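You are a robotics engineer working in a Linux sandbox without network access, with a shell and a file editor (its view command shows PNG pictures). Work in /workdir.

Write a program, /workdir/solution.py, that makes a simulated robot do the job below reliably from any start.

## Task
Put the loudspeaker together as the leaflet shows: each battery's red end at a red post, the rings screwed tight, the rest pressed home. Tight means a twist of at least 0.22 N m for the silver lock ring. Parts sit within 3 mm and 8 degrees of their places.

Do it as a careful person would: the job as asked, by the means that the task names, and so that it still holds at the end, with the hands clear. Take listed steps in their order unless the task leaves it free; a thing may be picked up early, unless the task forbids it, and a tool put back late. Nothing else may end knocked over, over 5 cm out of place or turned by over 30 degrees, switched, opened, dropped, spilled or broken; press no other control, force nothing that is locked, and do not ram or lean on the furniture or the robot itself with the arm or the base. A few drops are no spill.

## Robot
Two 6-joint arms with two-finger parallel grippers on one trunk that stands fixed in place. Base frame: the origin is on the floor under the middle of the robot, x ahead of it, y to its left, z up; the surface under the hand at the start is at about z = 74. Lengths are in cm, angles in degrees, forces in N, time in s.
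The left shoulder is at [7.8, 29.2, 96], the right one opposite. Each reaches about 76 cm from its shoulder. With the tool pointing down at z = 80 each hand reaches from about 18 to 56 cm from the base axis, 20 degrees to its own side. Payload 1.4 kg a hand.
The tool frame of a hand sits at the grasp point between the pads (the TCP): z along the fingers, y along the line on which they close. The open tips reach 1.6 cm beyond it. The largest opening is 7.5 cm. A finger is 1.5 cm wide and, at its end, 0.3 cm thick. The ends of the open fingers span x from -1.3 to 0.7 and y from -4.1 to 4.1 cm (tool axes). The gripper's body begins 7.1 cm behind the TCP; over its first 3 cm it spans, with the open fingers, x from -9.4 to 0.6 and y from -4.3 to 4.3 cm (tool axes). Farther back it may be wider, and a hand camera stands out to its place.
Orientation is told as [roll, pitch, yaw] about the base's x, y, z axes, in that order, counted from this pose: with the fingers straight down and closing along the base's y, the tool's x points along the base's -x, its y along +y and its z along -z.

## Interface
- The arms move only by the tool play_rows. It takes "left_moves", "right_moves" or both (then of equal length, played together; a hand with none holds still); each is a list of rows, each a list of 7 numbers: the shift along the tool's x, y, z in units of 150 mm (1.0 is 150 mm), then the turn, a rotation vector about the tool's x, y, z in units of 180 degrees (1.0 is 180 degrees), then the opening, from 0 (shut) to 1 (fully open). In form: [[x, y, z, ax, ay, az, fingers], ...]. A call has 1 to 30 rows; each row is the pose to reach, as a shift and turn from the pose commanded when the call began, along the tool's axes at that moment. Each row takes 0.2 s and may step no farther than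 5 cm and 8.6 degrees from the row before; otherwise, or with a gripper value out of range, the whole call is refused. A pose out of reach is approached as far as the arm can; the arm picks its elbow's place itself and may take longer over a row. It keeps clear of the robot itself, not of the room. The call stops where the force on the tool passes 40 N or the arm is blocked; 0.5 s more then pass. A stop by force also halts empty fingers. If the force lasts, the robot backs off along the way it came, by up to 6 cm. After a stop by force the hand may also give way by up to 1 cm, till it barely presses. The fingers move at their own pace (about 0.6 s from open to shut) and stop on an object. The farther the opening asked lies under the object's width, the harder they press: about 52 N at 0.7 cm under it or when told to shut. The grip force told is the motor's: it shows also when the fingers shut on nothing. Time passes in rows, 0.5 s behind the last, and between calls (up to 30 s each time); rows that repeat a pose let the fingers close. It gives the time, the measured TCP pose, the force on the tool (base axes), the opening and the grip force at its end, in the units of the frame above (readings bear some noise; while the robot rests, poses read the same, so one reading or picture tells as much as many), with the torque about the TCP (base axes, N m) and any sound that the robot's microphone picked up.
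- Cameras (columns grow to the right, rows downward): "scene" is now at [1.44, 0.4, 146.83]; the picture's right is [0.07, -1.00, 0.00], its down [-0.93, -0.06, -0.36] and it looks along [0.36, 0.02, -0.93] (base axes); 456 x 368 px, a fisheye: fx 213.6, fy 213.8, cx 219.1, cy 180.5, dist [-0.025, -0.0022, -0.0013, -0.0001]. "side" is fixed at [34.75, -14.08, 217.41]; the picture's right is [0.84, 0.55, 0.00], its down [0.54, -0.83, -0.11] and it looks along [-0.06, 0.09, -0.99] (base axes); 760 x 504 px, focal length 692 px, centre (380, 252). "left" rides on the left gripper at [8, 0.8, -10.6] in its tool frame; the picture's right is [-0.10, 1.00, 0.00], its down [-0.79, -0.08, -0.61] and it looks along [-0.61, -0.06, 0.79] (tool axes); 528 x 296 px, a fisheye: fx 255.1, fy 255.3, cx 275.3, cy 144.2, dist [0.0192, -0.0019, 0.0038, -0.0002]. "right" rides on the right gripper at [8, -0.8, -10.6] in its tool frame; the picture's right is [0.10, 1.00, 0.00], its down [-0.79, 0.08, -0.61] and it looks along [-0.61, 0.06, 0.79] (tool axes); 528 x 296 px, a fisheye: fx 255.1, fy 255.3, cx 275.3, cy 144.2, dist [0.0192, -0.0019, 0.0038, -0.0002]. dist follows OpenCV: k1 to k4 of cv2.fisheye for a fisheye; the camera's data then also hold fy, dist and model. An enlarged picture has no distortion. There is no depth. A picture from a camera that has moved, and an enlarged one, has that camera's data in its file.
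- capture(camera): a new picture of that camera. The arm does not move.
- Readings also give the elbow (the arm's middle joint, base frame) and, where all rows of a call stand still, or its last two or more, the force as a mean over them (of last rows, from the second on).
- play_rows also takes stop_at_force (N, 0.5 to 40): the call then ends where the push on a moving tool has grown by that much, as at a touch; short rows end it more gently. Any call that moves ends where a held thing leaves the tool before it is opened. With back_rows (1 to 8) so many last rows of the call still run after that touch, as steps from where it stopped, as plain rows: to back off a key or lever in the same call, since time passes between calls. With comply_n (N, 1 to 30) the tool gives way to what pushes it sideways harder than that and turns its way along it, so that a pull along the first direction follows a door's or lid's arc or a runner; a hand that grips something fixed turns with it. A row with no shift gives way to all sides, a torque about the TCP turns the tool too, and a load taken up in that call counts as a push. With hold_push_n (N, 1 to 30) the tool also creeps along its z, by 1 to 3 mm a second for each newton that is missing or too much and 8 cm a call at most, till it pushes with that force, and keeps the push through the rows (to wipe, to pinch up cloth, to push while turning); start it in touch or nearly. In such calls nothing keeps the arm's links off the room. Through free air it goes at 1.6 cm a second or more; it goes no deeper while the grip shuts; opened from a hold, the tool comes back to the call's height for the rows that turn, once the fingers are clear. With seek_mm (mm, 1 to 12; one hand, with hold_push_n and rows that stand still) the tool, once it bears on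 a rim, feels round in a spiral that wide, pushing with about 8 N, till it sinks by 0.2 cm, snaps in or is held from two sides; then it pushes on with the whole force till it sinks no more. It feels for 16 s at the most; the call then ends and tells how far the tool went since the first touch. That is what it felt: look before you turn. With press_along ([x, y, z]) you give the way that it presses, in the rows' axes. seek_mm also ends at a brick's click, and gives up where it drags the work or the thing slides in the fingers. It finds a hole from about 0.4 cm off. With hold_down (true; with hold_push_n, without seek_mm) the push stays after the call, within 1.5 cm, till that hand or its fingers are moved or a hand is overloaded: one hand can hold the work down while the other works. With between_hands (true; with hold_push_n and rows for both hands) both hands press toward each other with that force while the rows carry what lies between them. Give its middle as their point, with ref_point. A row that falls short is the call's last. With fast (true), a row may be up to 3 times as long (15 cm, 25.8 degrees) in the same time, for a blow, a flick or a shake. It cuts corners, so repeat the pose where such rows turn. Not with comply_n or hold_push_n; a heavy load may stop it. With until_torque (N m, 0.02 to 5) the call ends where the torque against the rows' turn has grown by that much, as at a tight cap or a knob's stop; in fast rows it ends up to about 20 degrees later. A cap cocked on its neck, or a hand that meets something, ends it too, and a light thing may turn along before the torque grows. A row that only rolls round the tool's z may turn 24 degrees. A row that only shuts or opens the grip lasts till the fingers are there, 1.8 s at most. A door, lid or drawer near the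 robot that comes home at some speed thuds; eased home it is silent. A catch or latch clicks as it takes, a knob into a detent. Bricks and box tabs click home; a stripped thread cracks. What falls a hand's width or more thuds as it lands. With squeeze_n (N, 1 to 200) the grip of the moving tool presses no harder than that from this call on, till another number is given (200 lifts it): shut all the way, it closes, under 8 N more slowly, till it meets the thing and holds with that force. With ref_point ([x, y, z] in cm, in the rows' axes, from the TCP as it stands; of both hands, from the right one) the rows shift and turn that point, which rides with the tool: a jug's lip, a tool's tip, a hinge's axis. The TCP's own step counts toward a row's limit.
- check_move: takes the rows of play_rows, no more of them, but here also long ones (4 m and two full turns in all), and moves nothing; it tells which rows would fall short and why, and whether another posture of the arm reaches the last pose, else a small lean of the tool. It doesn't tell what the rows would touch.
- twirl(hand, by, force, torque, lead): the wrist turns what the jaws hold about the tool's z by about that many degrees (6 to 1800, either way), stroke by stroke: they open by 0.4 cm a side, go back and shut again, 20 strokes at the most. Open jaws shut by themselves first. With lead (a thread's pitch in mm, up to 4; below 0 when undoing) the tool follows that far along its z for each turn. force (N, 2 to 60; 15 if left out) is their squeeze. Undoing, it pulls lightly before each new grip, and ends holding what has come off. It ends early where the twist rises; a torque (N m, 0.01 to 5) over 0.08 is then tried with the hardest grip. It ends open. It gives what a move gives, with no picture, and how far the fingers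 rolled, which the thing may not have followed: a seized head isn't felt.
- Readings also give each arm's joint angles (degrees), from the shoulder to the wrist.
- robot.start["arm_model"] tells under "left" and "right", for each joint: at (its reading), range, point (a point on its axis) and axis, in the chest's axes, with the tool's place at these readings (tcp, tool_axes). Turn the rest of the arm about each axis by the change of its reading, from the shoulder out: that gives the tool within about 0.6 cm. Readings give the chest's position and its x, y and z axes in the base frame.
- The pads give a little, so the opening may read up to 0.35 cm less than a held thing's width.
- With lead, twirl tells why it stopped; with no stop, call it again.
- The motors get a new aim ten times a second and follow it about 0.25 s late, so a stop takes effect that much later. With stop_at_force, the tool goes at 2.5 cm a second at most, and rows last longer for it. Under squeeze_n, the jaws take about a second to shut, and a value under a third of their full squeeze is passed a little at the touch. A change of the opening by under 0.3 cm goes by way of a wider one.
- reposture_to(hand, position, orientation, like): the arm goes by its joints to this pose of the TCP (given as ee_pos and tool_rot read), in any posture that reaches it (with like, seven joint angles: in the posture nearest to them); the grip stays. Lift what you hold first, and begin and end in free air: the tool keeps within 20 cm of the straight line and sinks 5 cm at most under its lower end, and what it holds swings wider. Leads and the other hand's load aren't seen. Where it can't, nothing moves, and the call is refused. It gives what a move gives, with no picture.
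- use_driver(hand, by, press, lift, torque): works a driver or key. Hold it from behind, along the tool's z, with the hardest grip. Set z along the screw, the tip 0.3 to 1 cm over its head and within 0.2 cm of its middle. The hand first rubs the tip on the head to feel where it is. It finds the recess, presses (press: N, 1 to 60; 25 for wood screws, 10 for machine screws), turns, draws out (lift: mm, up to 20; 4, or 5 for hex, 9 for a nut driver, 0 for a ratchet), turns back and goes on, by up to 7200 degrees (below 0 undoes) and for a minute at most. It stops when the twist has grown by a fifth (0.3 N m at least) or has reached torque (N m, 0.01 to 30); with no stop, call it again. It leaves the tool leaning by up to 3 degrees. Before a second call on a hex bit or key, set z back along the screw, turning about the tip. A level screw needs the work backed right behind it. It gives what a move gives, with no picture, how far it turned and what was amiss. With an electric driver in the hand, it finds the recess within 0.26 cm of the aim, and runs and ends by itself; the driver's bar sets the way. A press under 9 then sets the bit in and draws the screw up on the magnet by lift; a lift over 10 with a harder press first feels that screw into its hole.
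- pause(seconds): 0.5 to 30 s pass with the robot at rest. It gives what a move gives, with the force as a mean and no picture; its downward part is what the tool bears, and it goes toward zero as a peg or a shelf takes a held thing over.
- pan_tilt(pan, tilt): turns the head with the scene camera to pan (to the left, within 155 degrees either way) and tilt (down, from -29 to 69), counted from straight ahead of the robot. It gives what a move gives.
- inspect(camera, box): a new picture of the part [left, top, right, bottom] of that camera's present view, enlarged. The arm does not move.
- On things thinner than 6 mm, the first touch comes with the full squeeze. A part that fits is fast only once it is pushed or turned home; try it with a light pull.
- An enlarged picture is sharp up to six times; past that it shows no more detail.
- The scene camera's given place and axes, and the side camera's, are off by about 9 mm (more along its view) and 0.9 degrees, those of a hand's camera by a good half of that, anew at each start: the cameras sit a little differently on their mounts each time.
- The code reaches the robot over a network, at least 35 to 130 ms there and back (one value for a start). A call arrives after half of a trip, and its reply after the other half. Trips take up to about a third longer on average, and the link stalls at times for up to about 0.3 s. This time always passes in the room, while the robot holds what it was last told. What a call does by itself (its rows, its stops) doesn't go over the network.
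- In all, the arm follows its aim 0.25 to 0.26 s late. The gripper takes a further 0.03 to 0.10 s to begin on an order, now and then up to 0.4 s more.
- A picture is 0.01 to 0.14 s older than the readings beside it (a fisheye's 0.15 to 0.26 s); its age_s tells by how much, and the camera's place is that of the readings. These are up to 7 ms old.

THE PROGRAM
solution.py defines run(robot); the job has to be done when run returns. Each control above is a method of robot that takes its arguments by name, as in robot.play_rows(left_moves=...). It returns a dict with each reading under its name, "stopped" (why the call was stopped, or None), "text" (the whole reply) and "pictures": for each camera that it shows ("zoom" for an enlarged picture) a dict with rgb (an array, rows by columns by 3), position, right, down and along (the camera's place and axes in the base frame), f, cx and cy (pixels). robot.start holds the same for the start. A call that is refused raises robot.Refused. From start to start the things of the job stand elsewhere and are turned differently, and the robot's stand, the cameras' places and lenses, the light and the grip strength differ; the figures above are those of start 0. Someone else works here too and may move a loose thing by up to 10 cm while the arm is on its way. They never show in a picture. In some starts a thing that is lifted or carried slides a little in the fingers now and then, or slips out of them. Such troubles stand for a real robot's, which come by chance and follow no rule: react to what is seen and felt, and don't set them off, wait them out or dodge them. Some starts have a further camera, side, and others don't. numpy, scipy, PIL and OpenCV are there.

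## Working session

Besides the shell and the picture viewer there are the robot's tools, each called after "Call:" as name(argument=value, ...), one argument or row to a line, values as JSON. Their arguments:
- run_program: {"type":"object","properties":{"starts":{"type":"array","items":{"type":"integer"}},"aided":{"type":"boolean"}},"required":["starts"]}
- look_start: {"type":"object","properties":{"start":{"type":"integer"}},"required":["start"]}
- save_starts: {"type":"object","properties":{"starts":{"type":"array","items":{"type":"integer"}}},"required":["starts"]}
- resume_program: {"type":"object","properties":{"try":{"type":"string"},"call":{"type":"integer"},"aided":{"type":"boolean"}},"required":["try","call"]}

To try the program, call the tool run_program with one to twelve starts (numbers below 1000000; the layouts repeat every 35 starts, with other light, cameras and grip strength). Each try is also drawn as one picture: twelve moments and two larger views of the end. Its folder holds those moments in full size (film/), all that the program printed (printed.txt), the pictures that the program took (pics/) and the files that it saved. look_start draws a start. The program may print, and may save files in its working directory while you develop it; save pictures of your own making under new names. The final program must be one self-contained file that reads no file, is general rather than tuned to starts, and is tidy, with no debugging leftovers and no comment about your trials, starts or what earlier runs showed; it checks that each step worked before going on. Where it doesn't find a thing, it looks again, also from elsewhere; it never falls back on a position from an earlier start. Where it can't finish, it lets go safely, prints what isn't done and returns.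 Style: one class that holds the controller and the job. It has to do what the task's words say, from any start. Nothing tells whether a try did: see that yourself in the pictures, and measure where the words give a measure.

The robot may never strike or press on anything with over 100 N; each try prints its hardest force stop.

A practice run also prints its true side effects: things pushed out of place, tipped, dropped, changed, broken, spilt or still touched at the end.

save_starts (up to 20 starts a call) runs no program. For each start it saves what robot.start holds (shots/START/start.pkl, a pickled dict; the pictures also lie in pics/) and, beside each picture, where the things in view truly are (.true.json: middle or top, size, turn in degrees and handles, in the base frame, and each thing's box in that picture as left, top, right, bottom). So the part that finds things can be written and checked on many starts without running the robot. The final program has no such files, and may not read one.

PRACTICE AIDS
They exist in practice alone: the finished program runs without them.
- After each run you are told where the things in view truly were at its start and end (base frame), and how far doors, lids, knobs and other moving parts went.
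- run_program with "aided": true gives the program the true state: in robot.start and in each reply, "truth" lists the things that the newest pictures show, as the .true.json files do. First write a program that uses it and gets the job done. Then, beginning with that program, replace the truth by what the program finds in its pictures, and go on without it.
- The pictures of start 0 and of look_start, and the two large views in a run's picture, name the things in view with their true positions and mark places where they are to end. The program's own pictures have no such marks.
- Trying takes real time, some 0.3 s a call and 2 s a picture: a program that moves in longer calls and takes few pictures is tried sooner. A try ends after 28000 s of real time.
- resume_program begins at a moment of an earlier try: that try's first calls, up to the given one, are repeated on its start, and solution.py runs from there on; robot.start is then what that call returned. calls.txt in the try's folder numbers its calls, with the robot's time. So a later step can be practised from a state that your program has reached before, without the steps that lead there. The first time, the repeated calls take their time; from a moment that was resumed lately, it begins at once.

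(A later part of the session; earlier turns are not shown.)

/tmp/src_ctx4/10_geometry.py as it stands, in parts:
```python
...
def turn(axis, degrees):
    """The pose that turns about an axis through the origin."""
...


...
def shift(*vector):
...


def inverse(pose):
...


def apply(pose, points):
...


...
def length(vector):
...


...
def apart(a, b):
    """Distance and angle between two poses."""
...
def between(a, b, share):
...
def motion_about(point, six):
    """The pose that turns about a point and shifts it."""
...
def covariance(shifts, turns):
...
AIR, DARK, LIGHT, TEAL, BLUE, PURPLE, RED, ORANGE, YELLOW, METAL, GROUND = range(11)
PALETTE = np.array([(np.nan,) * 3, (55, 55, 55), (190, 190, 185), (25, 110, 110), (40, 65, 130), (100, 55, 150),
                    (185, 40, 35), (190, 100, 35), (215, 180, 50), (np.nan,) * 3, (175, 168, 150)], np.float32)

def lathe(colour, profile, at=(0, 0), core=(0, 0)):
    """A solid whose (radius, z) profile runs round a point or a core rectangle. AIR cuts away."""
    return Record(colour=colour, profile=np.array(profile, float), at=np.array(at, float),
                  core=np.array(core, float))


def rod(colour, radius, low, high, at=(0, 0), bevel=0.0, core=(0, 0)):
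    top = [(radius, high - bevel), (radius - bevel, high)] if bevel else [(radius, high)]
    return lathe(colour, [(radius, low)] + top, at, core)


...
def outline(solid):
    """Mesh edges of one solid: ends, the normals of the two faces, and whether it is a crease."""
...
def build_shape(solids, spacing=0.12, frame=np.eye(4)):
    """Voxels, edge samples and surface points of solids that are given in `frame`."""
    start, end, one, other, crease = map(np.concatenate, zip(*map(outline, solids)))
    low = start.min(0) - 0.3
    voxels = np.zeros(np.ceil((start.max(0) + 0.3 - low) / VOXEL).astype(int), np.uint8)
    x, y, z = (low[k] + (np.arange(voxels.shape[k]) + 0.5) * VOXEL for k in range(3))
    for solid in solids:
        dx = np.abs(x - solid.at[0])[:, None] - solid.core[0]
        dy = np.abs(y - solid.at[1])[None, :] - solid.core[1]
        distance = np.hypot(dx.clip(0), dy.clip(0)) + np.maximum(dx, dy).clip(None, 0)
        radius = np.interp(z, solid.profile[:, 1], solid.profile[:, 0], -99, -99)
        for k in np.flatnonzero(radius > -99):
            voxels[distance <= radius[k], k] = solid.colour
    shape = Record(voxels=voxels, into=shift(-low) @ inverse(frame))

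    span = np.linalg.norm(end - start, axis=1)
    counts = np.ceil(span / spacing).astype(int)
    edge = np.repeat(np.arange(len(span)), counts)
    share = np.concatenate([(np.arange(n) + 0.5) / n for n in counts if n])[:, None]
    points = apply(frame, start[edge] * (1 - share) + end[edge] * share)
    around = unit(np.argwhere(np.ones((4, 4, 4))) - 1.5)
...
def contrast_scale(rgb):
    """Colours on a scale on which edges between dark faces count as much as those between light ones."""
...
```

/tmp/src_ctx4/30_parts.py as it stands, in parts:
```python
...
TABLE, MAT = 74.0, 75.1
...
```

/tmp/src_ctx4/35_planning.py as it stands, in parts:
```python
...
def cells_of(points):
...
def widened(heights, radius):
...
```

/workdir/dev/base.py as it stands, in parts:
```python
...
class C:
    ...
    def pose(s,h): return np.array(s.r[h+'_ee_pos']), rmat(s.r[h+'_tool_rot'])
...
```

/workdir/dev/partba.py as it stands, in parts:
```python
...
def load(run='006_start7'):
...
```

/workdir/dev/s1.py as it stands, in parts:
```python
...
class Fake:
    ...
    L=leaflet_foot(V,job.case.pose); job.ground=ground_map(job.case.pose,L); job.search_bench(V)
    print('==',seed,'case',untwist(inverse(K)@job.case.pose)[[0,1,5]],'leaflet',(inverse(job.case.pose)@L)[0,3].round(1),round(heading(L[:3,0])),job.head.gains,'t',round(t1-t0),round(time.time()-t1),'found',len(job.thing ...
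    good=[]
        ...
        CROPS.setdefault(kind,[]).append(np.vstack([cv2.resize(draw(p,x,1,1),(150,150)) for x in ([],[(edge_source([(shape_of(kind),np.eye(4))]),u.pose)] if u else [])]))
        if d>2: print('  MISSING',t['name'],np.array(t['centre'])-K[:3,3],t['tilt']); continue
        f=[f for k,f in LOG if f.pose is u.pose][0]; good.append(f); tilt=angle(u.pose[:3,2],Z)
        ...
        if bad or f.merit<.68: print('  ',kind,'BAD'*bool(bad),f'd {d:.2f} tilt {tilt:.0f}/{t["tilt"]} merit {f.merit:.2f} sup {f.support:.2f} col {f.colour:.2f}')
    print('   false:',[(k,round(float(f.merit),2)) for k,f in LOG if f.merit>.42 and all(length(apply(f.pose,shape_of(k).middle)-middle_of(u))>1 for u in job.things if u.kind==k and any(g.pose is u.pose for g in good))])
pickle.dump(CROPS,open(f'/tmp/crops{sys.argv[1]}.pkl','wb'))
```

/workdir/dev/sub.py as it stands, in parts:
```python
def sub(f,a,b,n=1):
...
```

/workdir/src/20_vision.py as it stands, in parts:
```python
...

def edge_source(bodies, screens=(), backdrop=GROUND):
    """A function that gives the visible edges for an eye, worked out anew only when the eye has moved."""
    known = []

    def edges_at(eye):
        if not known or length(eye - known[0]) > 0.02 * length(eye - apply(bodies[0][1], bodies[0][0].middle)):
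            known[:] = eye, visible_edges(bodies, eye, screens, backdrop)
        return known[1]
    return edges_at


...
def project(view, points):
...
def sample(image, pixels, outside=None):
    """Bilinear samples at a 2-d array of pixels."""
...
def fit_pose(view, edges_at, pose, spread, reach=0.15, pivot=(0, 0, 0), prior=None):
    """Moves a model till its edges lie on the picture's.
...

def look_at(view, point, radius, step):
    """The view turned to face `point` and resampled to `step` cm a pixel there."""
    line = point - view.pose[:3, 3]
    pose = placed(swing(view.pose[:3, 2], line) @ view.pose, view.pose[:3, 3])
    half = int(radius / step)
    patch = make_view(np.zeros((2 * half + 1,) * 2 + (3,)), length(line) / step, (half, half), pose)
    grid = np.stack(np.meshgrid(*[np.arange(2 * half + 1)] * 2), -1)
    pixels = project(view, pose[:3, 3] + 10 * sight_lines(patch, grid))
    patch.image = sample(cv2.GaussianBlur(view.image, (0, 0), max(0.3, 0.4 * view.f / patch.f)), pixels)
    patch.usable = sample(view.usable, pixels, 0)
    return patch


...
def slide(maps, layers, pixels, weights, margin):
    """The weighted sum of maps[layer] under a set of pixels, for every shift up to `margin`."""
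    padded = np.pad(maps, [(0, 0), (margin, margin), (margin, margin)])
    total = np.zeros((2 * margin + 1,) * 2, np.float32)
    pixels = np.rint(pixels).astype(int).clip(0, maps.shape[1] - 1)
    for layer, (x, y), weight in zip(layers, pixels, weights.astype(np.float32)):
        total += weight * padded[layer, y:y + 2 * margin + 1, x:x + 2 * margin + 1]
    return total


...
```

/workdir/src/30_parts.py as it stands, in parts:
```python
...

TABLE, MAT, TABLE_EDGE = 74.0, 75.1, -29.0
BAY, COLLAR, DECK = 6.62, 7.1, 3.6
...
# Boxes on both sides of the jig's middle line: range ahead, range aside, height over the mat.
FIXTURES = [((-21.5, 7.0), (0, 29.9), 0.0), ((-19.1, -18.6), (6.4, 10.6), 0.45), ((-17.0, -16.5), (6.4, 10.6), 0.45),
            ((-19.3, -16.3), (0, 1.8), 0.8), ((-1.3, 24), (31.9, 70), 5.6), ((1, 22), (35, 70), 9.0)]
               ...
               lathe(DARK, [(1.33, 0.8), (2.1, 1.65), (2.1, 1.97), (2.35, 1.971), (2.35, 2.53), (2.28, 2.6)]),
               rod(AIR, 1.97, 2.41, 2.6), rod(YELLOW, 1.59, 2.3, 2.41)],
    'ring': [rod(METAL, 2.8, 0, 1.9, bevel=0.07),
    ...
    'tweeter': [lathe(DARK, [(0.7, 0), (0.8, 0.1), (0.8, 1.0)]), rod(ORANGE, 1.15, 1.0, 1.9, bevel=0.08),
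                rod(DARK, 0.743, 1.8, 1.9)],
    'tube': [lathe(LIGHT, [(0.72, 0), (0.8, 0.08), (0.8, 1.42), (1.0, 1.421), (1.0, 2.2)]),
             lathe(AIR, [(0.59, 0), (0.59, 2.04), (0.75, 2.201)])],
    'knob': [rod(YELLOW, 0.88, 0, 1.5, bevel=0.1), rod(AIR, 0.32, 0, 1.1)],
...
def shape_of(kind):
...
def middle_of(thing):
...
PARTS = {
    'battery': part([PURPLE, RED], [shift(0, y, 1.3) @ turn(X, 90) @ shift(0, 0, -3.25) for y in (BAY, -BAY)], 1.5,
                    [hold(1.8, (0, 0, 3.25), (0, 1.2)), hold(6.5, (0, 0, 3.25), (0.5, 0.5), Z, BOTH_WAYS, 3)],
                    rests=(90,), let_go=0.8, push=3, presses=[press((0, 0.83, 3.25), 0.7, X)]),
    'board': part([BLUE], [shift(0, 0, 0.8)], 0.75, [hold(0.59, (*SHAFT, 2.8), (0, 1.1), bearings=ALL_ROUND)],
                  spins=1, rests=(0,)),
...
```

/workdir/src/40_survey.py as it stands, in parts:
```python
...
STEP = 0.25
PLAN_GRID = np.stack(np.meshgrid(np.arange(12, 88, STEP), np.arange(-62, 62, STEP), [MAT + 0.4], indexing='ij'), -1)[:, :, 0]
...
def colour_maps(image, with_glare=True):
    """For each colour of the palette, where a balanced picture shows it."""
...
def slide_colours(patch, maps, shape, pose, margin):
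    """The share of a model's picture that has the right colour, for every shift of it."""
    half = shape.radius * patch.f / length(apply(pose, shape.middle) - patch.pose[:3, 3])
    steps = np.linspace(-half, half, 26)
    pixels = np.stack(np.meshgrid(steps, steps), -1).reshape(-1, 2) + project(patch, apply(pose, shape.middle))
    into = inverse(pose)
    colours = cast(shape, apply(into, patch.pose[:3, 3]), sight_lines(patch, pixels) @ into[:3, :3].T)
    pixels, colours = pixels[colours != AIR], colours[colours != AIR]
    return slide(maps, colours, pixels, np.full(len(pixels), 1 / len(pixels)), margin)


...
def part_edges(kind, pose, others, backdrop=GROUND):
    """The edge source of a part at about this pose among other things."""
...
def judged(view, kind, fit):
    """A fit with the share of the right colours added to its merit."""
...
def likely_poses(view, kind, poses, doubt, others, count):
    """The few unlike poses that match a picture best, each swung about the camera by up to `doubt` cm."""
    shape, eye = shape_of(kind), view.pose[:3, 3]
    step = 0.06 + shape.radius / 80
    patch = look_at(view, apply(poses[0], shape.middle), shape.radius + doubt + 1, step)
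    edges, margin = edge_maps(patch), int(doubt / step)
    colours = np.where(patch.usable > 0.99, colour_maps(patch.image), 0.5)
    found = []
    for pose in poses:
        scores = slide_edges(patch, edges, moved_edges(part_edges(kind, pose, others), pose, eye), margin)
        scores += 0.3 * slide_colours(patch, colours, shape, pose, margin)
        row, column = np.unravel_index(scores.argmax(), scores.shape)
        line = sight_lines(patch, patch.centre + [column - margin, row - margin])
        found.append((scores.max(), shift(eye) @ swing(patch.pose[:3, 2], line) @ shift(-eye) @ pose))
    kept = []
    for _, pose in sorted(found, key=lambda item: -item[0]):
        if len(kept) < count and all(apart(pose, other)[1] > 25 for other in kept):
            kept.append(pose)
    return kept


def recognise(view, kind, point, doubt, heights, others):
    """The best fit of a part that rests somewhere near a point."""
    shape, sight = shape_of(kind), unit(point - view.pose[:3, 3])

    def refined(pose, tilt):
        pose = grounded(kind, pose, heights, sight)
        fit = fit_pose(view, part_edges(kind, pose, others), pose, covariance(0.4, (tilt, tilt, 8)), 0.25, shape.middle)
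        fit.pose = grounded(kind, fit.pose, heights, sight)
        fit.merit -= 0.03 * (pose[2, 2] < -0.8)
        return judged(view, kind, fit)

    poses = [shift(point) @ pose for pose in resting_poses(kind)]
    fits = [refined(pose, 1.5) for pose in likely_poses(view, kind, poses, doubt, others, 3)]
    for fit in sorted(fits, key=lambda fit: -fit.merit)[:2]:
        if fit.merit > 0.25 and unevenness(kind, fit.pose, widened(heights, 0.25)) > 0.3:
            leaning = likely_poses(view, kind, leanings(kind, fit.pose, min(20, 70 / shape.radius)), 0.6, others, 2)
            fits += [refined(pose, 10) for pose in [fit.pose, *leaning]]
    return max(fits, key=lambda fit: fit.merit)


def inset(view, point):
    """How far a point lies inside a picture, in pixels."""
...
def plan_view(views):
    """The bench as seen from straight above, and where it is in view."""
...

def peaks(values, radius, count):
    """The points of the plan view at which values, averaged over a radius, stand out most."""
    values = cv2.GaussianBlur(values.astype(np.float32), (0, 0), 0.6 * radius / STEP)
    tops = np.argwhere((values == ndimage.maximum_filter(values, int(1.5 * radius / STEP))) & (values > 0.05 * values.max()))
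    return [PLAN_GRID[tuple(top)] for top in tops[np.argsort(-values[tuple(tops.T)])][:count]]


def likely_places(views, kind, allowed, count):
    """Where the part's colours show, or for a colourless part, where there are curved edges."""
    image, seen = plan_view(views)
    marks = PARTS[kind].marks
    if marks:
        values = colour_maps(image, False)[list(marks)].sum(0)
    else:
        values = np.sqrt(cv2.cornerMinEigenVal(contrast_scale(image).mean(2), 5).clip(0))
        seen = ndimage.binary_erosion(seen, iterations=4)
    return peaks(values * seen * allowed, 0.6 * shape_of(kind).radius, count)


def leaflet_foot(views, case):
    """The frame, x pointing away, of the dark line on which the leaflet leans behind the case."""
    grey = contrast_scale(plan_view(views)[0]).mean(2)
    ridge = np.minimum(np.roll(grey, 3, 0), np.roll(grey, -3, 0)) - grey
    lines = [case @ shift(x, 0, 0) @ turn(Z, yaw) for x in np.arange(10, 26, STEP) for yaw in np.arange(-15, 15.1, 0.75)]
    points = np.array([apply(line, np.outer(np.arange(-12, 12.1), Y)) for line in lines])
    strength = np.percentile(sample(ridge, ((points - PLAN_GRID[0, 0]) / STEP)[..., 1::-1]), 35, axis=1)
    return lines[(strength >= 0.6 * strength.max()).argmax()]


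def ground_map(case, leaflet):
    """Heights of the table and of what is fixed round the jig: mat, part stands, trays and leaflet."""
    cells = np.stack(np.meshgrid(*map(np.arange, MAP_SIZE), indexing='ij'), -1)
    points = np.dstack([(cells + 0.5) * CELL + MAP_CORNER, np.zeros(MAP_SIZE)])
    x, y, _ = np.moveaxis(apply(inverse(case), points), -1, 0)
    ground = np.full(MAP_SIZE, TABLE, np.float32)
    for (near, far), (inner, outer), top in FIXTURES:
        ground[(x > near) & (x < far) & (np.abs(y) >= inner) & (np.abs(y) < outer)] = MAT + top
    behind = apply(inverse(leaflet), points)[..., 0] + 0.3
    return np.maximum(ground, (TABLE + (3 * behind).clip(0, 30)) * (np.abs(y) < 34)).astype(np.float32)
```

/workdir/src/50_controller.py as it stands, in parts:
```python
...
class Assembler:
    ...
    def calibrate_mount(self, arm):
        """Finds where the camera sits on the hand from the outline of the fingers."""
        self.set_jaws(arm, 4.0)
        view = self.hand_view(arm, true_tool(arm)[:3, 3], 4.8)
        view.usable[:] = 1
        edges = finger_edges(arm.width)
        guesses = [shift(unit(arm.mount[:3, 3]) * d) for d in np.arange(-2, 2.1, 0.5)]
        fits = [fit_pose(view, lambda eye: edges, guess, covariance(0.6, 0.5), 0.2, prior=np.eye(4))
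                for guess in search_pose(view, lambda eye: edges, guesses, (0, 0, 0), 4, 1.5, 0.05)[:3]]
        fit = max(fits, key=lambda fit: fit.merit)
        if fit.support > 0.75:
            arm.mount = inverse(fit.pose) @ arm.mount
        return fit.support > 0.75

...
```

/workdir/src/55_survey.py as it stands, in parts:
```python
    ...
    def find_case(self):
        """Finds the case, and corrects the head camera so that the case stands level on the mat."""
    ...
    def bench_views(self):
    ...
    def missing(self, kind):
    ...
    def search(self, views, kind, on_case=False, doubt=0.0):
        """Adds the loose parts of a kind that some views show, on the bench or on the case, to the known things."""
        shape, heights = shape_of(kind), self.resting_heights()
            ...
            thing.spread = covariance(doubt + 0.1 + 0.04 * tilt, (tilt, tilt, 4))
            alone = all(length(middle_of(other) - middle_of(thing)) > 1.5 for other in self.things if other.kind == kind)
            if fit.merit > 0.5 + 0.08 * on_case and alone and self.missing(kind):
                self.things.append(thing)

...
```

View /workdir/v.png

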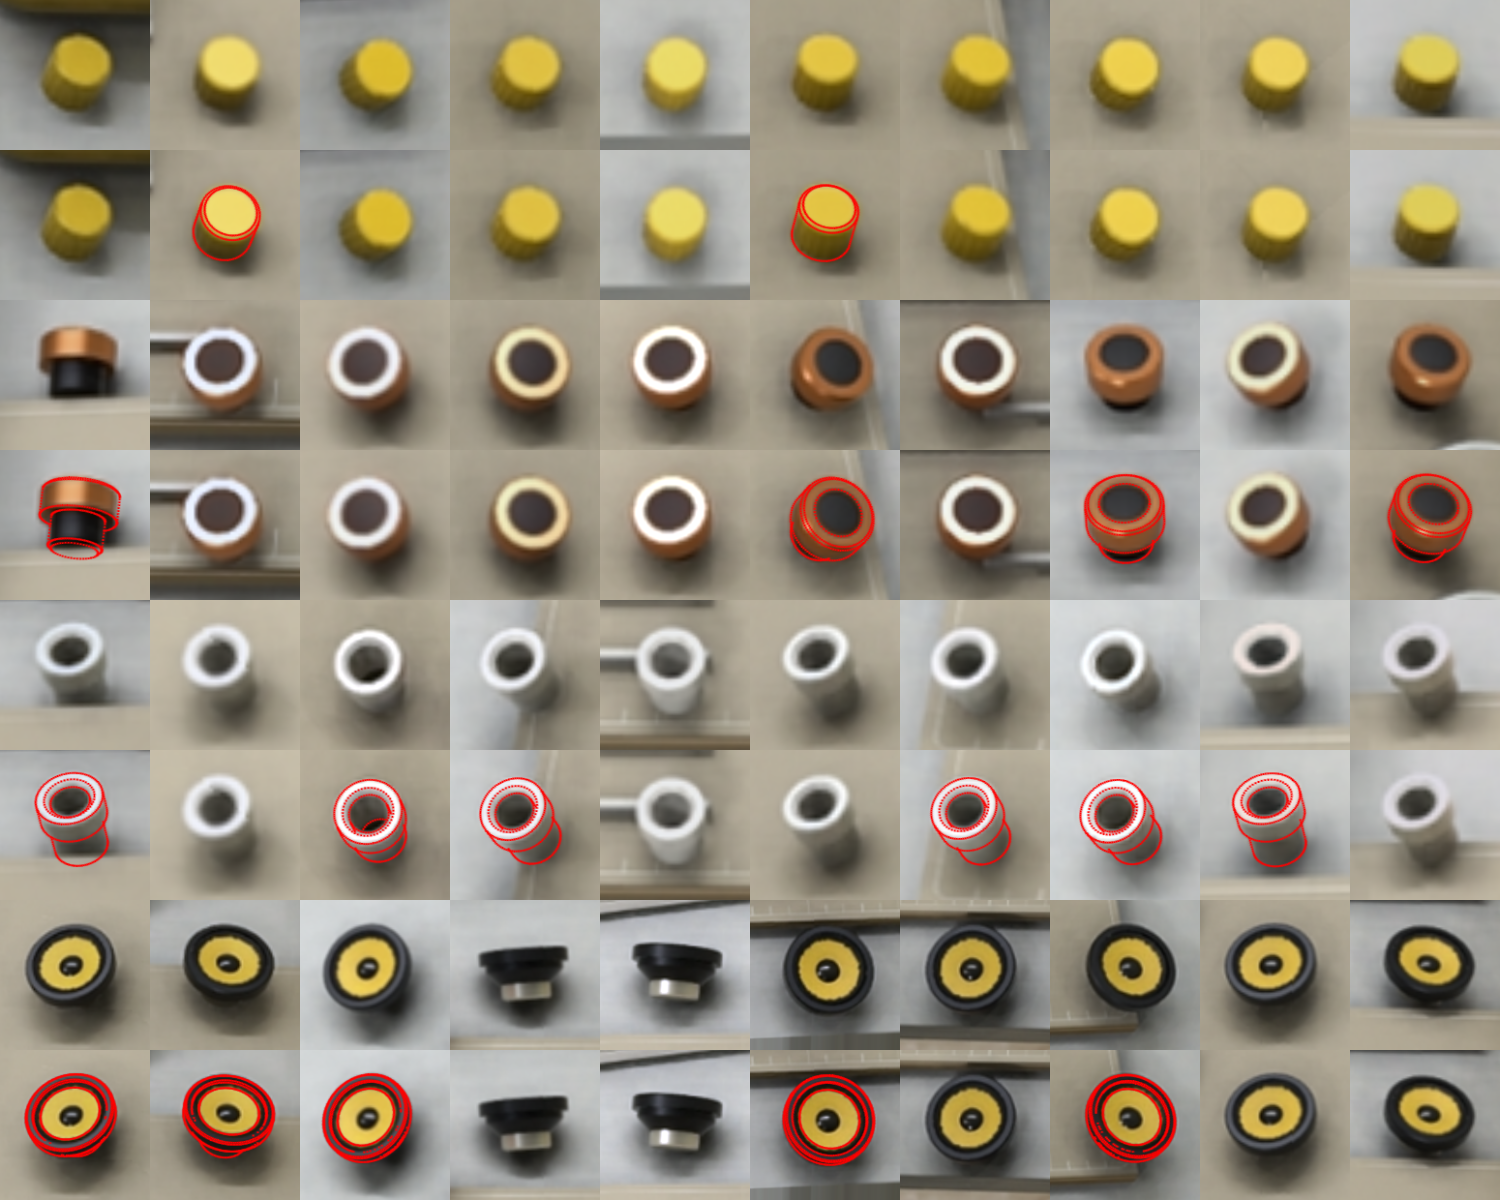

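```bash
cd /workdir && cat > dev/t.py <<'E'
import sys; sys.argv=['x']
exec(open('dev/s1.py').read().split('CROPS={}')[0])
ims=[]
for seed in 4,7:
    R=Fake(seed); job=Assembler(R); job.find_case(); V=job.bench_views(); L=leaflet_foot(V,job.case.pose); job.ground=ground_map(job.case.pose,L)
    im,seen=plan_view(V); allowed = widened(-job.ground, 0.5)[cells_of(PLAN_GRID)] > -MAT - 4
    allowed &= apply(inverse(job.case.pose), PLAN_GRID)[..., 0] > TABLE_EDGE
    m=colour_maps(im,False); a=(im*(.5+.5*allowed)[...,None])[::-1,::-1,::-1]; b=(255*np.dstack([m[DARK],m[YELLOW],m[ORANGE]])*(allowed*seen)[...,None])[::-1,::-1]
    ims.append(np.hstack([a,b])[30:])
cv2.imwrite('v.png',np.vstack(ims).clip(0,255).astype(np.uint8))
E
python3 dev/t.py
```

```text
(no output)
```

View /workdir/v.png

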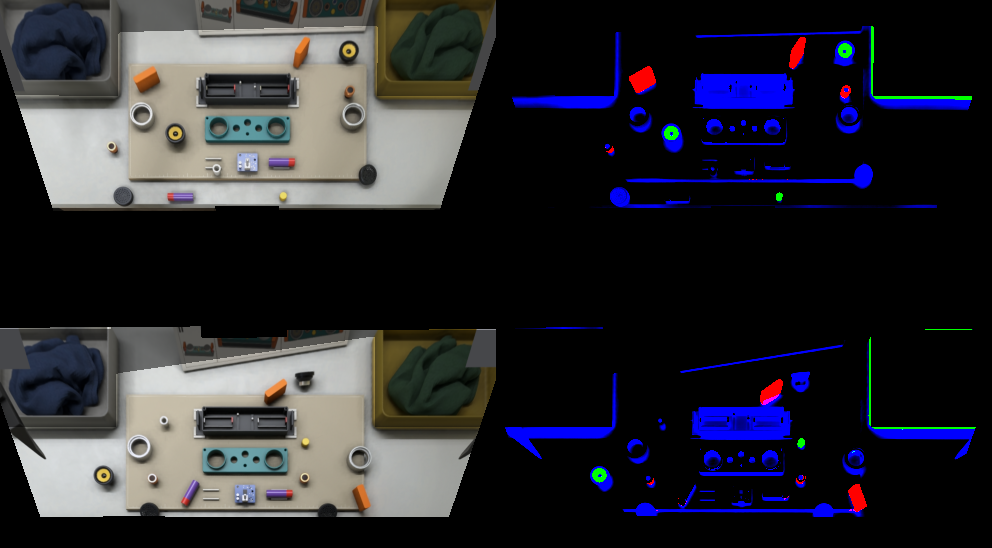

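```bash
cd /workdir && cat > dev/t.py <<'E'
exec(open('dev/sub.py').read())
f='src/10_geometry.py'
sub(f,"(40, 65, 130)","(110, 130, 195)")
sub(f,"(175, 168, 150)","(175, 167, 149)")
sub(f,"""    return Record(colour=colour, profile=np.array(profile, float), at=np.array(at, float),
                  core=np.array(core, float))
""","""    return Record(colour=colour, profile=np.array(profile, float), at=np.array(at, float),
                  core=np.array(core, float), paint=False)


def paint(solid):
    \"\"\"A solid that only colours what is there.\"\"\"
    return Record(**{**vars(solid), 'paint': True})
""")
sub(f,"zip(*map(outline, solids)))","zip(*(outline(s) for s in solids if not s.paint)))")
sub(f,"voxels[distance <= radius[k], k] = solid.colour","voxels[(distance <= radius[k]) & ((voxels[..., k] > 0) | (not solid.paint)), k] = solid.colour")
f='src/30_parts.py'
sub(f,"                rod(DARK, 0.743, 1.8, 1.9)],","                paint(rod(METAL, 1.2, 1.8, 1.9)), rod(DARK, 0.743, 1.8, 1.9)],")
sub(f,"(0.75, 2.201)])],","(0.75, 2.201)]), paint(rod(DARK, 0.68, 0.1, 2.0))],")
sub(f,"rod(YELLOW, 1.59, 2.3, 2.41)],","rod(YELLOW, 1.59, 2.3, 2.41), rod(DARK, 0.5, 2.3, 2.45)],")
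f='src/40_survey.py'
between(f,"def peaks(","def leaflet_foot",'''def peaks(values, radius, count):
    """The points of the plan view at which values form the clearest spots of about this radius."""
    sigma = 0.6 * radius / STEP
    xx, yy, xy = (ndimage.gaussian_filter(values.astype(np.float32), sigma, order) for order in ((2, 0), (0, 2), (1, 1)))
    spots = -(xx + yy) / 2 - 0.9 * np.hypot((xx - yy) / 2, xy)
    tops = np.argwhere((spots == ndimage.maximum_filter(spots, int(3 * sigma))) & (spots > 0.03 * spots.max()))
    return [PLAN_GRID[tuple(top)] for top in tops[np.argsort(-spots[tuple(tops.T)])][:count]]


def likely_places(views, kind, allowed):
    """Where the part's colours show, or for a colourless part, where there are curved edges."""
    image, seen = plan_view(views)
    marks = PARTS[kind].marks
    if marks:
        values = sum(colour_maps(image, False)[mark] * (0.3 if mark == DARK else 1) for mark in marks)
    else:
        values = np.sqrt(cv2.cornerMinEigenVal(contrast_scale(image).mean(2), 5).clip(0))
        seen = ndimage.binary_erosion(seen, iterations=4)
    return peaks(values * seen * allowed, 0.7 * shape_of(kind).radius, 10)


''')
f='src/55_survey.py'
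between(f,"            allowed = widened","        for fit in sorted","""            ahead, aside, _ = np.moveaxis(apply(inverse(self.case.pose), PLAN_GRID), -1, 0)
            allowed = (self.ground[cells_of(PLAN_GRID)] < MAT + 4) & (ahead > TABLE_EDGE) & (np.abs(aside) < 48)
            places = likely_places(views, kind, allowed)
        fits = []
        for place in places:
            view = max(views, key=lambda view: inset(view, place))
            if inset(view, place) > 0 and sum(fit.merit > 0.72 for fit in fits) < self.missing(kind) + (kind == 'tube'):
                fit = recognise(view, kind, place, 2.8 if on_case else 1.0 + 0.4 * shape.radius, heights, screens)
                twins = [other for other in fits if length(apply(inverse(other.pose) @ fit.pose, shape.middle) - shape.middle) < 2]
                fits = [other for other in fits if other not in twins] + [max([fit, *twins], key=lambda fit: fit.merit)]
""")
sub(f,"[other for other in fits if other not in twins]","[other for other in fits if all(other is not twin for twin in twins)]")
sub(f,"            alone = all(length(middle_of(other) - middle_of(thing)) > 1.5 for other in self.things if other.kind == kind)\n","")
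sub(f," and alone and "," and ")
sub('src/20_vision.py',"""    padded = np.pad(maps, [(0, 0), (margin, margin), (margin, margin)])
    total = np.zeros((2 * margin + 1,) * 2, np.float32)
    pixels = np.rint(pixels).astype(int).clip(0, maps.shape[1] - 1)
    for layer, (x, y), weight in zip(layers, pixels, weights.astype(np.float32)):
        total += weight * padded[layer, y:y + 2 * margin + 1, x:x + 2 * margin + 1]
    return total
""","""    size = 2 * margin + 1
    x, y = (np.rint(pixels).astype(int) - margin).clip(0, maps.shape[1] - size).T
    windows = np.lib.stride_tricks.sliding_window_view(maps, (size, size), (1, 2))
    return np.tensordot(weights.astype(np.float32), windows[layers, y, x], 1)
""")
sub('src/40_survey.py',"    colours = np.where(patch.usable > 0.99, colour_maps(patch.image), 0.5)","    colours = np.where(patch.usable > 0.99, colour_maps(patch.image), np.float32(0.3))")
E
python3 dev/t.py; export OMP_NUM_THREADS=1 OPENBLAS_NUM_THREADS=1; (python3 dev/s1.py 19 7 5 10 4 > /tmp/a.txt 2>&1 & python3 dev/s1.py 13 11 15 18 6 > /tmp/b.txt 2>&1; wait); cat /tmp/a.txt /tmp/b.txt
```

```text
== 19 case [0.24 1.43 0.01] leaflet 11.0 -1 [0.92 0.95 1.06] t 5 36 found 16
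   false: [('tube', 0.58), ('tube', 0.55), ('tube', 0.5), ('tube', 0.5), ('tube', 0.45), ('tube', 0.53), ('tube', 0.46)]
== 7 case [ 0.87  0.38 -0.  ] leaflet 15.2 8 [0.94 0.94 0.98] t 3 35 found 16
   grille BAD d 0.89 tilt 164/22 merit 0.82 sup 0.91 col 0.88
   grille BAD d 1.02 tilt 18/21 merit 0.80 sup 0.88 col 0.87
  MISSING white bass tube [-0.3 19.8  1.1] 0
   false: [('grille', 0.44), ('tube', 0.66), ('tube', 0.76), ('tube', 0.44), ('tube', 0.54), ('tube', 0.59), ('tube', 0.51), ('tube', 0.74)]
== 5 case [-0.53 -0.03  0.01] leaflet 16.2 8 [1.15 1.13 1.27] t 3 42 found 16
   tweeter  d 0.05 tilt 0/0 merit 0.67 sup 0.93 col 0.48
   false: [('board', 0.45), ('woofer', 0.66), ('woofer', 0.71), ('tweeter', 0.44), ('tube', 0.55), ('tube', 0.58), ('tube', 0.59), ('tube', 0.46), ('tube', 0.61), ('tube', 0.59), ('tube', 0.63), ('tube', 0.57)]
== 10 case [-1.63  0.1   0.  ] leaflet 13.5 -4 [0.96 0.96 0.99] t 3 46 found 16
   grille BAD d 0.63 tilt 21/18 merit 0.67 sup 0.79 col 0.76
   tweeter  d 0.04 tilt 0/0 merit 0.68 sup 0.94 col 0.49
   false: [('tube', 0.55), ('tube', 0.59), ('tube', 0.52), ('tube', 0.52), ('tube', 0.46), ('tube', 0.49)]
== 4 case [ 0.11 -0.23 -0.  ] leaflet 14.0 1 [0.92 0.92 0.93] t 4 35 found 16
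   tweeter  d 0.06 tilt 0/0 merit 0.64 sup 0.90 col 0.49
   false: [('woofer', 0.61), ('woofer', 0.58), ('tweeter', 0.42), ('tube', 0.5), ('tube', 0.51), ('tube', 0.55), ('tube', 0.58), ('tube', 0.49)]
== 13 case [ 2.02 -1.06 -0.  ] leaflet 13.8 -3 [1.08 1.08 1.14] t 5 39 found 15
  MISSING round grille [-24.3   3.5  -0.6] 0
   tweeter  d 0.07 tilt 0/0 merit 0.66 sup 0.93 col 0.46
   false: [('board', 0.48), ('tweeter', 0.46), ('tube', 0.44), ('tube', 0.47), ('tube', 0.44), ('tube', 0.54), ('tube', 0.53), ('tube', 0.52), ('tube', 0.56)]
== 11 case [ 0.38  1.8  -0.  ] leaflet 16.3 -2 [1.19 1.18 1.23] t 4 56 found 15
  MISSING woofer [-24.7   7.9   0.2] 0
  MISSING round grille [-25.1 -15.4  -0.6] 0
   tweeter  d 0.05 tilt 0/0 merit 0.64 sup 0.92 col 0.45
   false: [('woofer', 0.64), ('woofer', 0.54), ('woofer', 0.67), ('woofer', 0.46), ('grille', 0.46), ('grille', 0.47), ('grille', 0.45), ('tweeter', 0.44), ('ring', 0.61), ('tube', 0.54), ('tube', 0.55), ('tube', 0.58), ('tube', 0.45), ('tube', 0.51), ('tube', 0.59), ('tube', 0.48)]
== 15 case [ 0.26  1.08 -0.01] leaflet 12.8 8 [1.02 1.06 1.16] t 3 37 found 16
   grille BAD d 0.63 tilt 0/14 merit 0.75 sup 0.76 col 0.98
  MISSING copper tweeter [10.2 28.9 -0.2] 0
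   grille BAD d 0.53 tilt 1/0 merit 0.65 sup 0.65 col 0.99
   false: [('grille', 0.45), ('tweeter', 0.68), ('tweeter', 0.49), ('tube', 0.49), ('tube', 0.52), ('tube', 0.58), ('tube', 0.6), ('tube', 0.49), ('tube', 0.58), ('tube', 0.57)]
== 18 case [-1.2   1.2   0.01] leaflet 16.0 9 [0.95 0.89 0.87] t 3 35 found 16
   battery BAD d 0.36 tilt 69/13 merit 0.83 sup 0.86 col 0.95
   tweeter  d 0.07 tilt 0/0 merit 0.68 sup 0.94 col 0.49
   false: [('board', 0.43), ('tweeter', 0.48), ('tweeter', 0.53), ('tube', 0.52), ('tube', 0.46), ('tube', 0.55), ('tube', 0.5), ('tube', 0.52), ('tube', 0.5), ('tube', 0.5)]
== 6 case [-0.01 -1.02 -0.01] leaflet 14.5 -5 [0.9  0.87 0.91] t 3 35 found 16
   woofer BAD d 1.03 tilt 59/0 merit 0.71 sup 0.76 col 0.91
   grille  d 0.04 tilt 1/0 merit 0.66 sup 0.92 col 0.50
   tube BAD d 1.47 tilt 0/0 merit 0.71 sup 0.73 col 0.95
   false: [('board', 0.43), ('woofer', 0.67), ('woofer', 0.56), ('woofer', 0.59), ('tweeter', 0.48), ('tube', 0.5), ('tube', 0.53), ('tube', 0.45), ('tube', 0.62), ('tube', 0.47), ('tube', 0.5), ('tube', 0.49), ('tube', 0.47), ('tube', 0.5)]
```

```bash
cd /workdir && cat > dev/crops.py <<'E'
import pickle,cv2,numpy as np,sys
A=[pickle.load(open(f'/tmp/crops{s}.pkl','rb')) for s in (19,13)]; S=[19,7,5,10,4,13,11,15,18,6]; out=[]
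for a in sys.argv[1:]:
    k,s=a.split(':'); L=A[0][k]+A[1][k]; n=len(L)//10; i=S.index(int(s)); out+=L[i*n:i*n+n]
out+=[out[0]*0]*(-len(out)%9)
cv2.imwrite('v.png',np.vstack([np.hstack(out[i:i+9]) for i in range(0,len(out),9)]))
E
python3 dev/crops.py grille:7 tube:7 grille:10 grille:13 woofer:11 grille:11 grille:15 tweeter:15 woofer:6 tube:6
cat > dev/t.py <<'E'
exec(open('dev/off.py').read())
B=pickle.load(open('/tmp/bench.pkl','rb'))
def prof(V,P):
    v=max(V,key=lambda v:inset(v,P.mean((0,1)))); c=sample(v.image,project(v,P)).mean(1); return c
for s,V in B.items():
    t=np.arange(-2,2,.05); r=[]
    for o,d,a in (((7,0,0),X,Y),((-21.5,0,0),-X,Y),((-12,30,0),Y,X),((-12,-30,0),-Y,X)):
        c=prof(V,np.array(o)+t[:,None,None]*d+np.linspace(-5,5,30)[None,:,None]*a); g=np.linalg.norm(np.gradient(contrast_scale(c),axis=0),axis=1); r.append((np.array(o)+d*t[g.argmax()])@np.abs(d))
    print(s,np.array(r))
E
python3 dev/t.py
```

```text
7 [  7.4  -21.45  29.35 -30.8 ]
5 [  6.85 -21.4   29.3  -29.8 ]
10 [  7.45 -21.4   29.35 -29.85]
4 [  5.   -21.4   29.3  -29.35]
13 [  5.15 -21.4   29.9  -29.9 ]
11 [  5.   -21.4   29.5  -29.85]
19 [  6.95 -21.45  31.5  -29.4 ]
15 [  6.85 -21.4   29.5  -29.85]
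18 [  5.  -21.4  28.  -29.8]
6 [  7.4  -21.45  29.5  -29.35]
```

View /workdir/v.png

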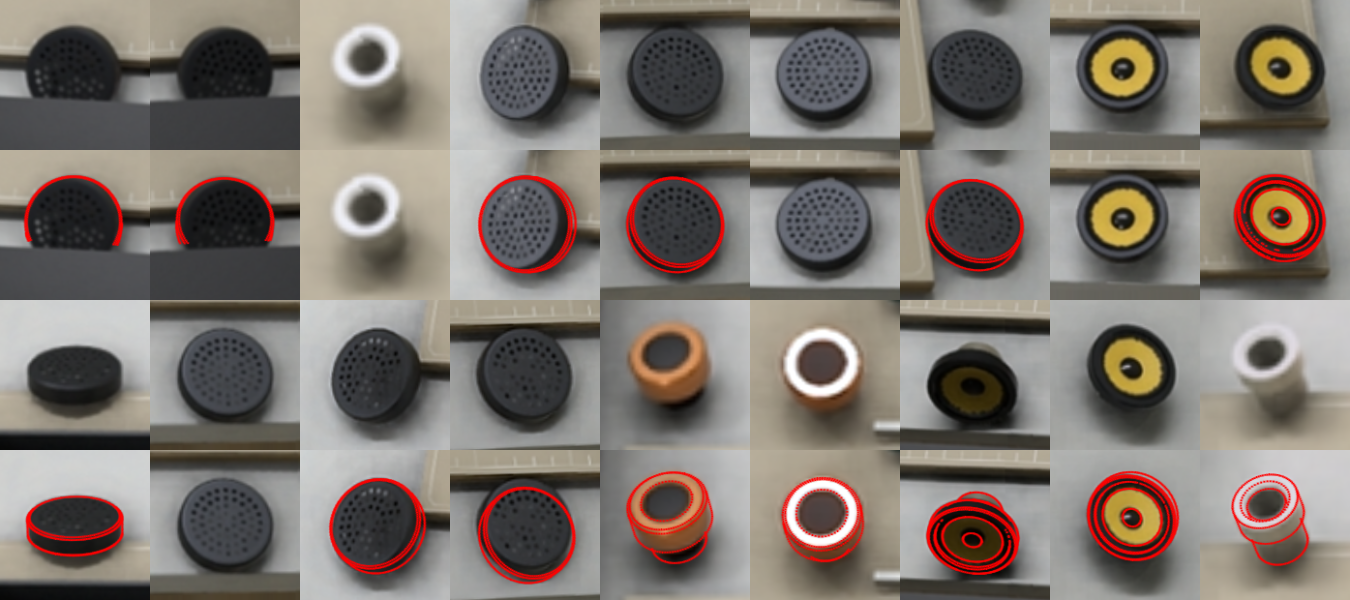

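```bash
cd /workdir && cat > dev/t.py <<'E'
exec(open('dev/sub.py').read())
sub('src/30_parts.py',"((-21.5, 7.0), (0, 29.9), 0.0)","((-21.45, 7.5), (0, 29.9), 0.0)")
f='src/20_vision.py'
sub(f,"def look_at(",'''def best_fit(view, edges_at, starts, spread, reach, pivot, prior, enough=0.8):
    """The best fit from several starts; while it is not good enough, it is jogged and tried again."""
    fit = max((fit_pose(view, edges_at, start, spread, reach, pivot, prior) for start in starts), key=lambda fit: fit.merit)
    for jog in np.random.default_rng(0).normal(size=(6, 6)):
        if 0.35 < fit.support < enough:
            start = motion_about(apply(fit.pose, pivot), jog * np.minimum(np.sqrt(np.diag(spread)), JOG)) @ fit.pose
            fit = max(fit, fit_pose(view, edges_at, start, spread, reach, pivot, prior), key=lambda fit: fit.merit)
    return fit


def look_at(''')
sub(f,"def edge_source(","JOG = np.array([0.25, 0.25, 0.25, 0.03, 0.03, 0.03])\n\n\ndef edge_source(")
f='src/40_survey.py'
sub(f,"    return slide(maps, colours, pixels, np.full(len(pixels), 1 / len(pixels)), margin)","""    weights = np.where(colours == METAL, 0.3, 1) / np.sqrt(np.bincount(colours)[colours])
    return slide(maps, colours, pixels, weights / weights.sum(), margin)""")
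sub(f,"""        if len(kept) < count and all(apart(pose, other)[1] > 25 for other in kept):
""","""        new_rest = all(abs(pose[2, 2] - other[2, 2]) > 0.2 for other in kept)
        if new_rest or (len(kept) < count and all(apart(pose, other)[1] > 25 for other in kept)):
""")
sub(f,"fit = fit_pose(view, part_edges(kind, pose, others), pose, covariance(0.4, (tilt, tilt, 8)), 0.25, shape.middle)","""spread = covariance(0.4, (tilt, tilt, 8))
        fit = best_fit(view, part_edges(kind, pose, others), [pose], spread, 0.25, shape.middle, pose, enough)""")
sub(f,"def refined(pose, tilt):","def refined(pose, tilt, enough=0.0):")
sub(f,"    return max(fits, key=lambda fit: fit.merit)\n","""    fit = max(fits, key=lambda fit: fit.merit)
    return max(fit, refined(fit.pose, 1.5, 0.85), key=lambda fit: fit.merit) if fit.merit > 0.45 else fit
""")
between(f,"    points = np.array([apply(line","def ground_map",'''
    def darkness(lines, spots):
        points = np.array([apply(line, np.outer(spots, Y)) for line in lines])
        return sample(ridge, ((points - PLAN_GRID[0, 0]) / STEP)[..., 1::-1])

    strength = np.percentile(darkness(lines, np.arange(-12, 12.1)), 35, axis=1)
    near = (strength >= 0.6 * strength.max()).argmax()
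    line = lines[near + strength[near:near + 3 * len(yaws)].argmax()]
    lines = [line @ shift(0, y, 0) for y in range(-14, 15)]
    return lines[darkness(lines, np.arange(-LEAFLET, LEAFLET)).clip(0, strength.max()).mean(1).argmax()]


''')
sub(f,"    lines = [case @ shift(x, 0, 0) @ turn(Z, yaw) for x in np.arange(10, 26, STEP) for yaw in np.arange(-15, 15.1, 0.75)]","    yaws = np.arange(-15, 15.1, 0.5)\n    lines = [case @ shift(x, 0, 0) @ turn(Z, yaw) for x in np.arange(10, 26, STEP) for yaw in yaws]")
between(f,"    behind = apply",None,'''    behind, aside, _ = np.moveaxis(apply(inverse(leaflet), points), -1, 0)
    return np.maximum(ground, (TABLE + (3 * behind + 1).clip(0, 30)) * (np.abs(aside) < LEAFLET + 1.5)).astype(np.float32)
''')
sub('src/30_parts.py',"TABLE, MAT, TABLE_EDGE = 74.0, 75.1, -29.0","TABLE, MAT, TABLE_EDGE, LEAFLET = 74.0, 75.1, -28.5, 20.5")
sub('dev/s1.py',"(k,round(float(f.merit),2)) for k,f in LOG if f.merit>.42","(k,round(float(f.merit),2),*apply(inverse(job.case.pose)@f.pose,shape_of(k).middle).round().astype(int).tolist()) for k,f in LOG if f.merit>.58")
sub('dev/s1.py',"(inverse(job.case.pose)@L)[0,3].round(1)","(inverse(job.case.pose)@L)[:2,3].round(1)")
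sub('dev/s1.py',"t['tilt']); continue","t['tilt'],[(round(float(f.merit),2),*apply(inverse(job.case.pose)@f.pose,shape_of(k).middle).round().astype(int).tolist()) for k,f in LOG if k==kind]); continue")
E
python3 dev/t.py; cat > dev/s1.sh <<'E'
export OMP_NUM_THREADS=1 OPENBLAS_NUM_THREADS=1; (python3 dev/s1.py 19 7 5 10 4 > /tmp/a.txt 2>&1 & python3 dev/s1.py 13 11 15 18 6 > /tmp/b.txt 2>&1; wait); cat /tmp/a.txt /tmp/b.txt | grep -v 'false: \[\]'
E
sh dev/s1.sh
```

```text
== 19 case [0.24 1.43 0.01] leaflet [11.3  1. ] -2 [0.92 0.95 1.06] t 5 48 found 16
   false: [('tube', 0.67, 25, 24, 0)]
== 7 case [ 0.87  0.38 -0.  ] leaflet [16.  -4.9] 9 [0.94 0.94 0.98] t 3 39 found 16
   grille BAD d 0.88 tilt 164/22 merit 0.82 sup 0.91 col 0.88
   grille BAD d 1.01 tilt 18/21 merit 0.82 sup 0.88 col 0.87
  MISSING white bass tube [-0.3 19.8  1.1] 0 [(0.64, 0, 20, 1), (0.76, -22, 29, 0), (0.45, 13, 14, 2), (0.54, 19, -24, 3), (0.35, -12, -31, 0), (0.6, -18, 7, 1), (0.56, -18, 8, 1), (0.74, -22, 12, 0)]
   false: [('tube', 0.64, 0, 20, 1), ('tube', 0.76, -22, 29, 0), ('tube', 0.6, -18, 7, 1), ('tube', 0.74, -22, 12, 0)]
== 5 case [-0.53 -0.03  0.01] leaflet [15.5  4.9] 9 [1.15 1.13 1.27] t 3 37 found 16
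   false: [('woofer', 0.69, -22, 32, 0), ('woofer', 0.72, -20, -20, 2), ('tube', 0.59, -21, -28, 1), ('tube', 0.59, 19, -14, 3), ('tube', 0.59, -18, 7, 1), ('tube', 0.58, -21, 9, 1)]
== 10 case [-1.63  0.1   0.  ] leaflet [13.4 -2. ] -2 [0.96 0.96 0.99] t 3 35 found 16
   grille BAD d 0.66 tilt 21/18 merit 0.68 sup 0.80 col 0.76
   false: [('tube', 0.6, 13, -22, 3)]
== 4 case [ 0.11 -0.23 -0.  ] leaflet [14.5 -8. ] 1 [0.92 0.92 0.93] t 3 36 found 16
   tube  d 0.03 tilt 0/0 merit 0.67 sup 0.74 col 0.87
   false: [('woofer', 0.62, -26, 31, 0), ('woofer', 0.59, -21, -30, 1), ('tube', 0.62, 17, -31, 0)]
== 13 case [ 2.02 -1.06 -0.  ] leaflet [13.8 -0. ] -2 [1.08 1.08 1.14] t 3 42 found 15
  MISSING round grille [-24.3   3.5  -0.6] 0 [(0.37, -3, -19, 1), (0.91, -18, -32, -1), (0.23, -21, 22, 1), (0.32, -7, 33, -1), (0.07, -3, -48, 2), (0.35, -3, -19, 1), (0.23, -3, 43, 2), (-0.13, -8, 24, 1), (0.12, -21, 48, -1), (0.25, -7, 33, -1)]
== 11 case [ 0.38  1.8  -0.  ] leaflet [16.6  3. ] -2 [1.19 1.18 1.23] t 4 58 found 15
  MISSING woofer [-24.7   7.9   0.2] 0 [(0.77, -19, -27, 1), (0.66, -24, 8, 1), (0.15, 0, -30, 2), (-0.08, 34, -54, -8), (0.05, 35, -41, -9), (0.55, 5, 5, 2), (0.7, -25, -15, 0), (0.37, -2, 24, 2), (0.44, -3, -48, 2), (0.34, 6, -22, 2)]
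  MISSING round grille [-25.1 -15.4  -0.6] 0 [(0.88, 8, 6, 0), (0.46, -24, 8, -1), (0.31, -2, 25, 1), (0.4, 6, -22, 1), (0.05, -3, -48, 2), (0.47, -21, -27, 1), (0.29, -2, 25, 1), (-0.08, -9, -35, -1), (0.06, -3, 43, 2), (0.46, -24, 8, -1)]
   tube  d 0.02 tilt 0/0 merit 0.68 sup 0.71 col 0.93
   false: [('woofer', 0.66, -24, 8, 1), ('woofer', 0.7, -25, -15, 0), ('ring', 0.61, -24, 8, 0), ('tube', 0.6, -21, 28, 1), ('tube', 0.58, 16, -17, 3)]
== 15 case [ 0.26  1.08 -0.01] leaflet [13.7 -5.9] 9 [1.02 1.06 1.16] t 2 30 found 16
   grille BAD d 0.60 tilt 1/14 merit 0.76 sup 0.76 col 0.99
   grille BAD d 0.53 tilt 1/0 merit 0.65 sup 0.66 col 0.99
   false: [('tube', 0.59, -21, -29, 1)]
== 18 case [-1.2   1.2   0.01] leaflet [16.8 -4.9] 10 [0.95 0.89 0.87] t 3 36 found 16
   battery BAD d 0.35 tilt 69/13 merit 0.85 sup 0.87 col 0.96
   false: [('tube', 0.7, -21, 28, 1)]
== 6 case [-0.01 -1.02 -0.01] leaflet [14.8  9. ] -3 [0.9  0.87 0.91] t 2 40 found 16
   woofer BAD d 1.03 tilt 59/0 merit 0.72 sup 0.76 col 0.92
   grille  d 0.06 tilt 1/0 merit 0.66 sup 0.92 col 0.50
   tube BAD d 1.47 tilt 0/0 merit 0.70 sup 0.73 col 0.93
   false: [('woofer', 0.7, -14, -19, 1), ('tube', 0.62, 15, 30, 2)]
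```

```bash
cd /workdir && cat > dev/t.py <<'E'
import sys; sys.argv=['x']
exec(open('dev/s1.py').read().split('CROPS={}')[0])
for seed,kind,p in (13,'grille',(-24.3,3.5,-.6)),(11,'woofer',(-24.7,7.9,.2)),(6,'woofer',None):
    R=Fake(seed); job=Assembler(R); job.find_case(); V=job.bench_views(); L=leaflet_foot(V,job.case.pose); job.ground=ground_map(job.case.pose,L)
    if p is None:
        b=[t['centre'] for t in R.truth if 'board' in t['name']][0]; print([(np.array(t['centre'])-[b[0]+17.8,b[1],MAT],t['tilt']) for t in R.truth if t['name']=='woofer']); continue
    p=apply(job.case.pose,p); v=max(V,key=lambda v:inset(v,p)); sh=shape_of(kind); print(seed,inset(v,p),project(v,p))
    P=shift(p-sh.middle); f=judged(v,kind,fit_pose(v,part_edges(kind,P,[]),P,covariance(.4,2),.25,sh.middle)); print(f.support,f.colour,f.share,f.merit)
    im,seen=plan_view(V); i=((p-PLAN_GRID[0,0])/STEP).astype(int); print(im[i[0]-16:i[0]+17:2,i[1]].max(1).round(),seen[i[0]-16:i[0]+17:2,i[1]]*1)
E
python3 dev/t.py
```

```text
13 45.15900981647775 [189.8  410.84]
0.7211136425997572 0.6934260725975037 1.0 0.566012513516531
[ 87. 150.  60.  26. 115. 103. 103.  89. 114. 104. 100. 101. 114.  37. 157. 167. 166.] [1 1 1 1 1 1 1 1 1 1 1 1 1 1 1 1 1]
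11 42.684823249992235 [137.88 413.32]
0.8260048970496087 0.9068164229393005 1.0 0.7766470823320891
[  0. 100.  81.  65.  32.  74. 193. 213.  33.  51. 141. 210. 173.  42.  42. 156. 167.] [0 1 1 1 1 1 1 1 1 1 1 1 1 1 1 1 1]
[(array([-24.8,  17.8,   0.6]), 59), (array([-13. , -36. ,   0.2]), 0)]
```

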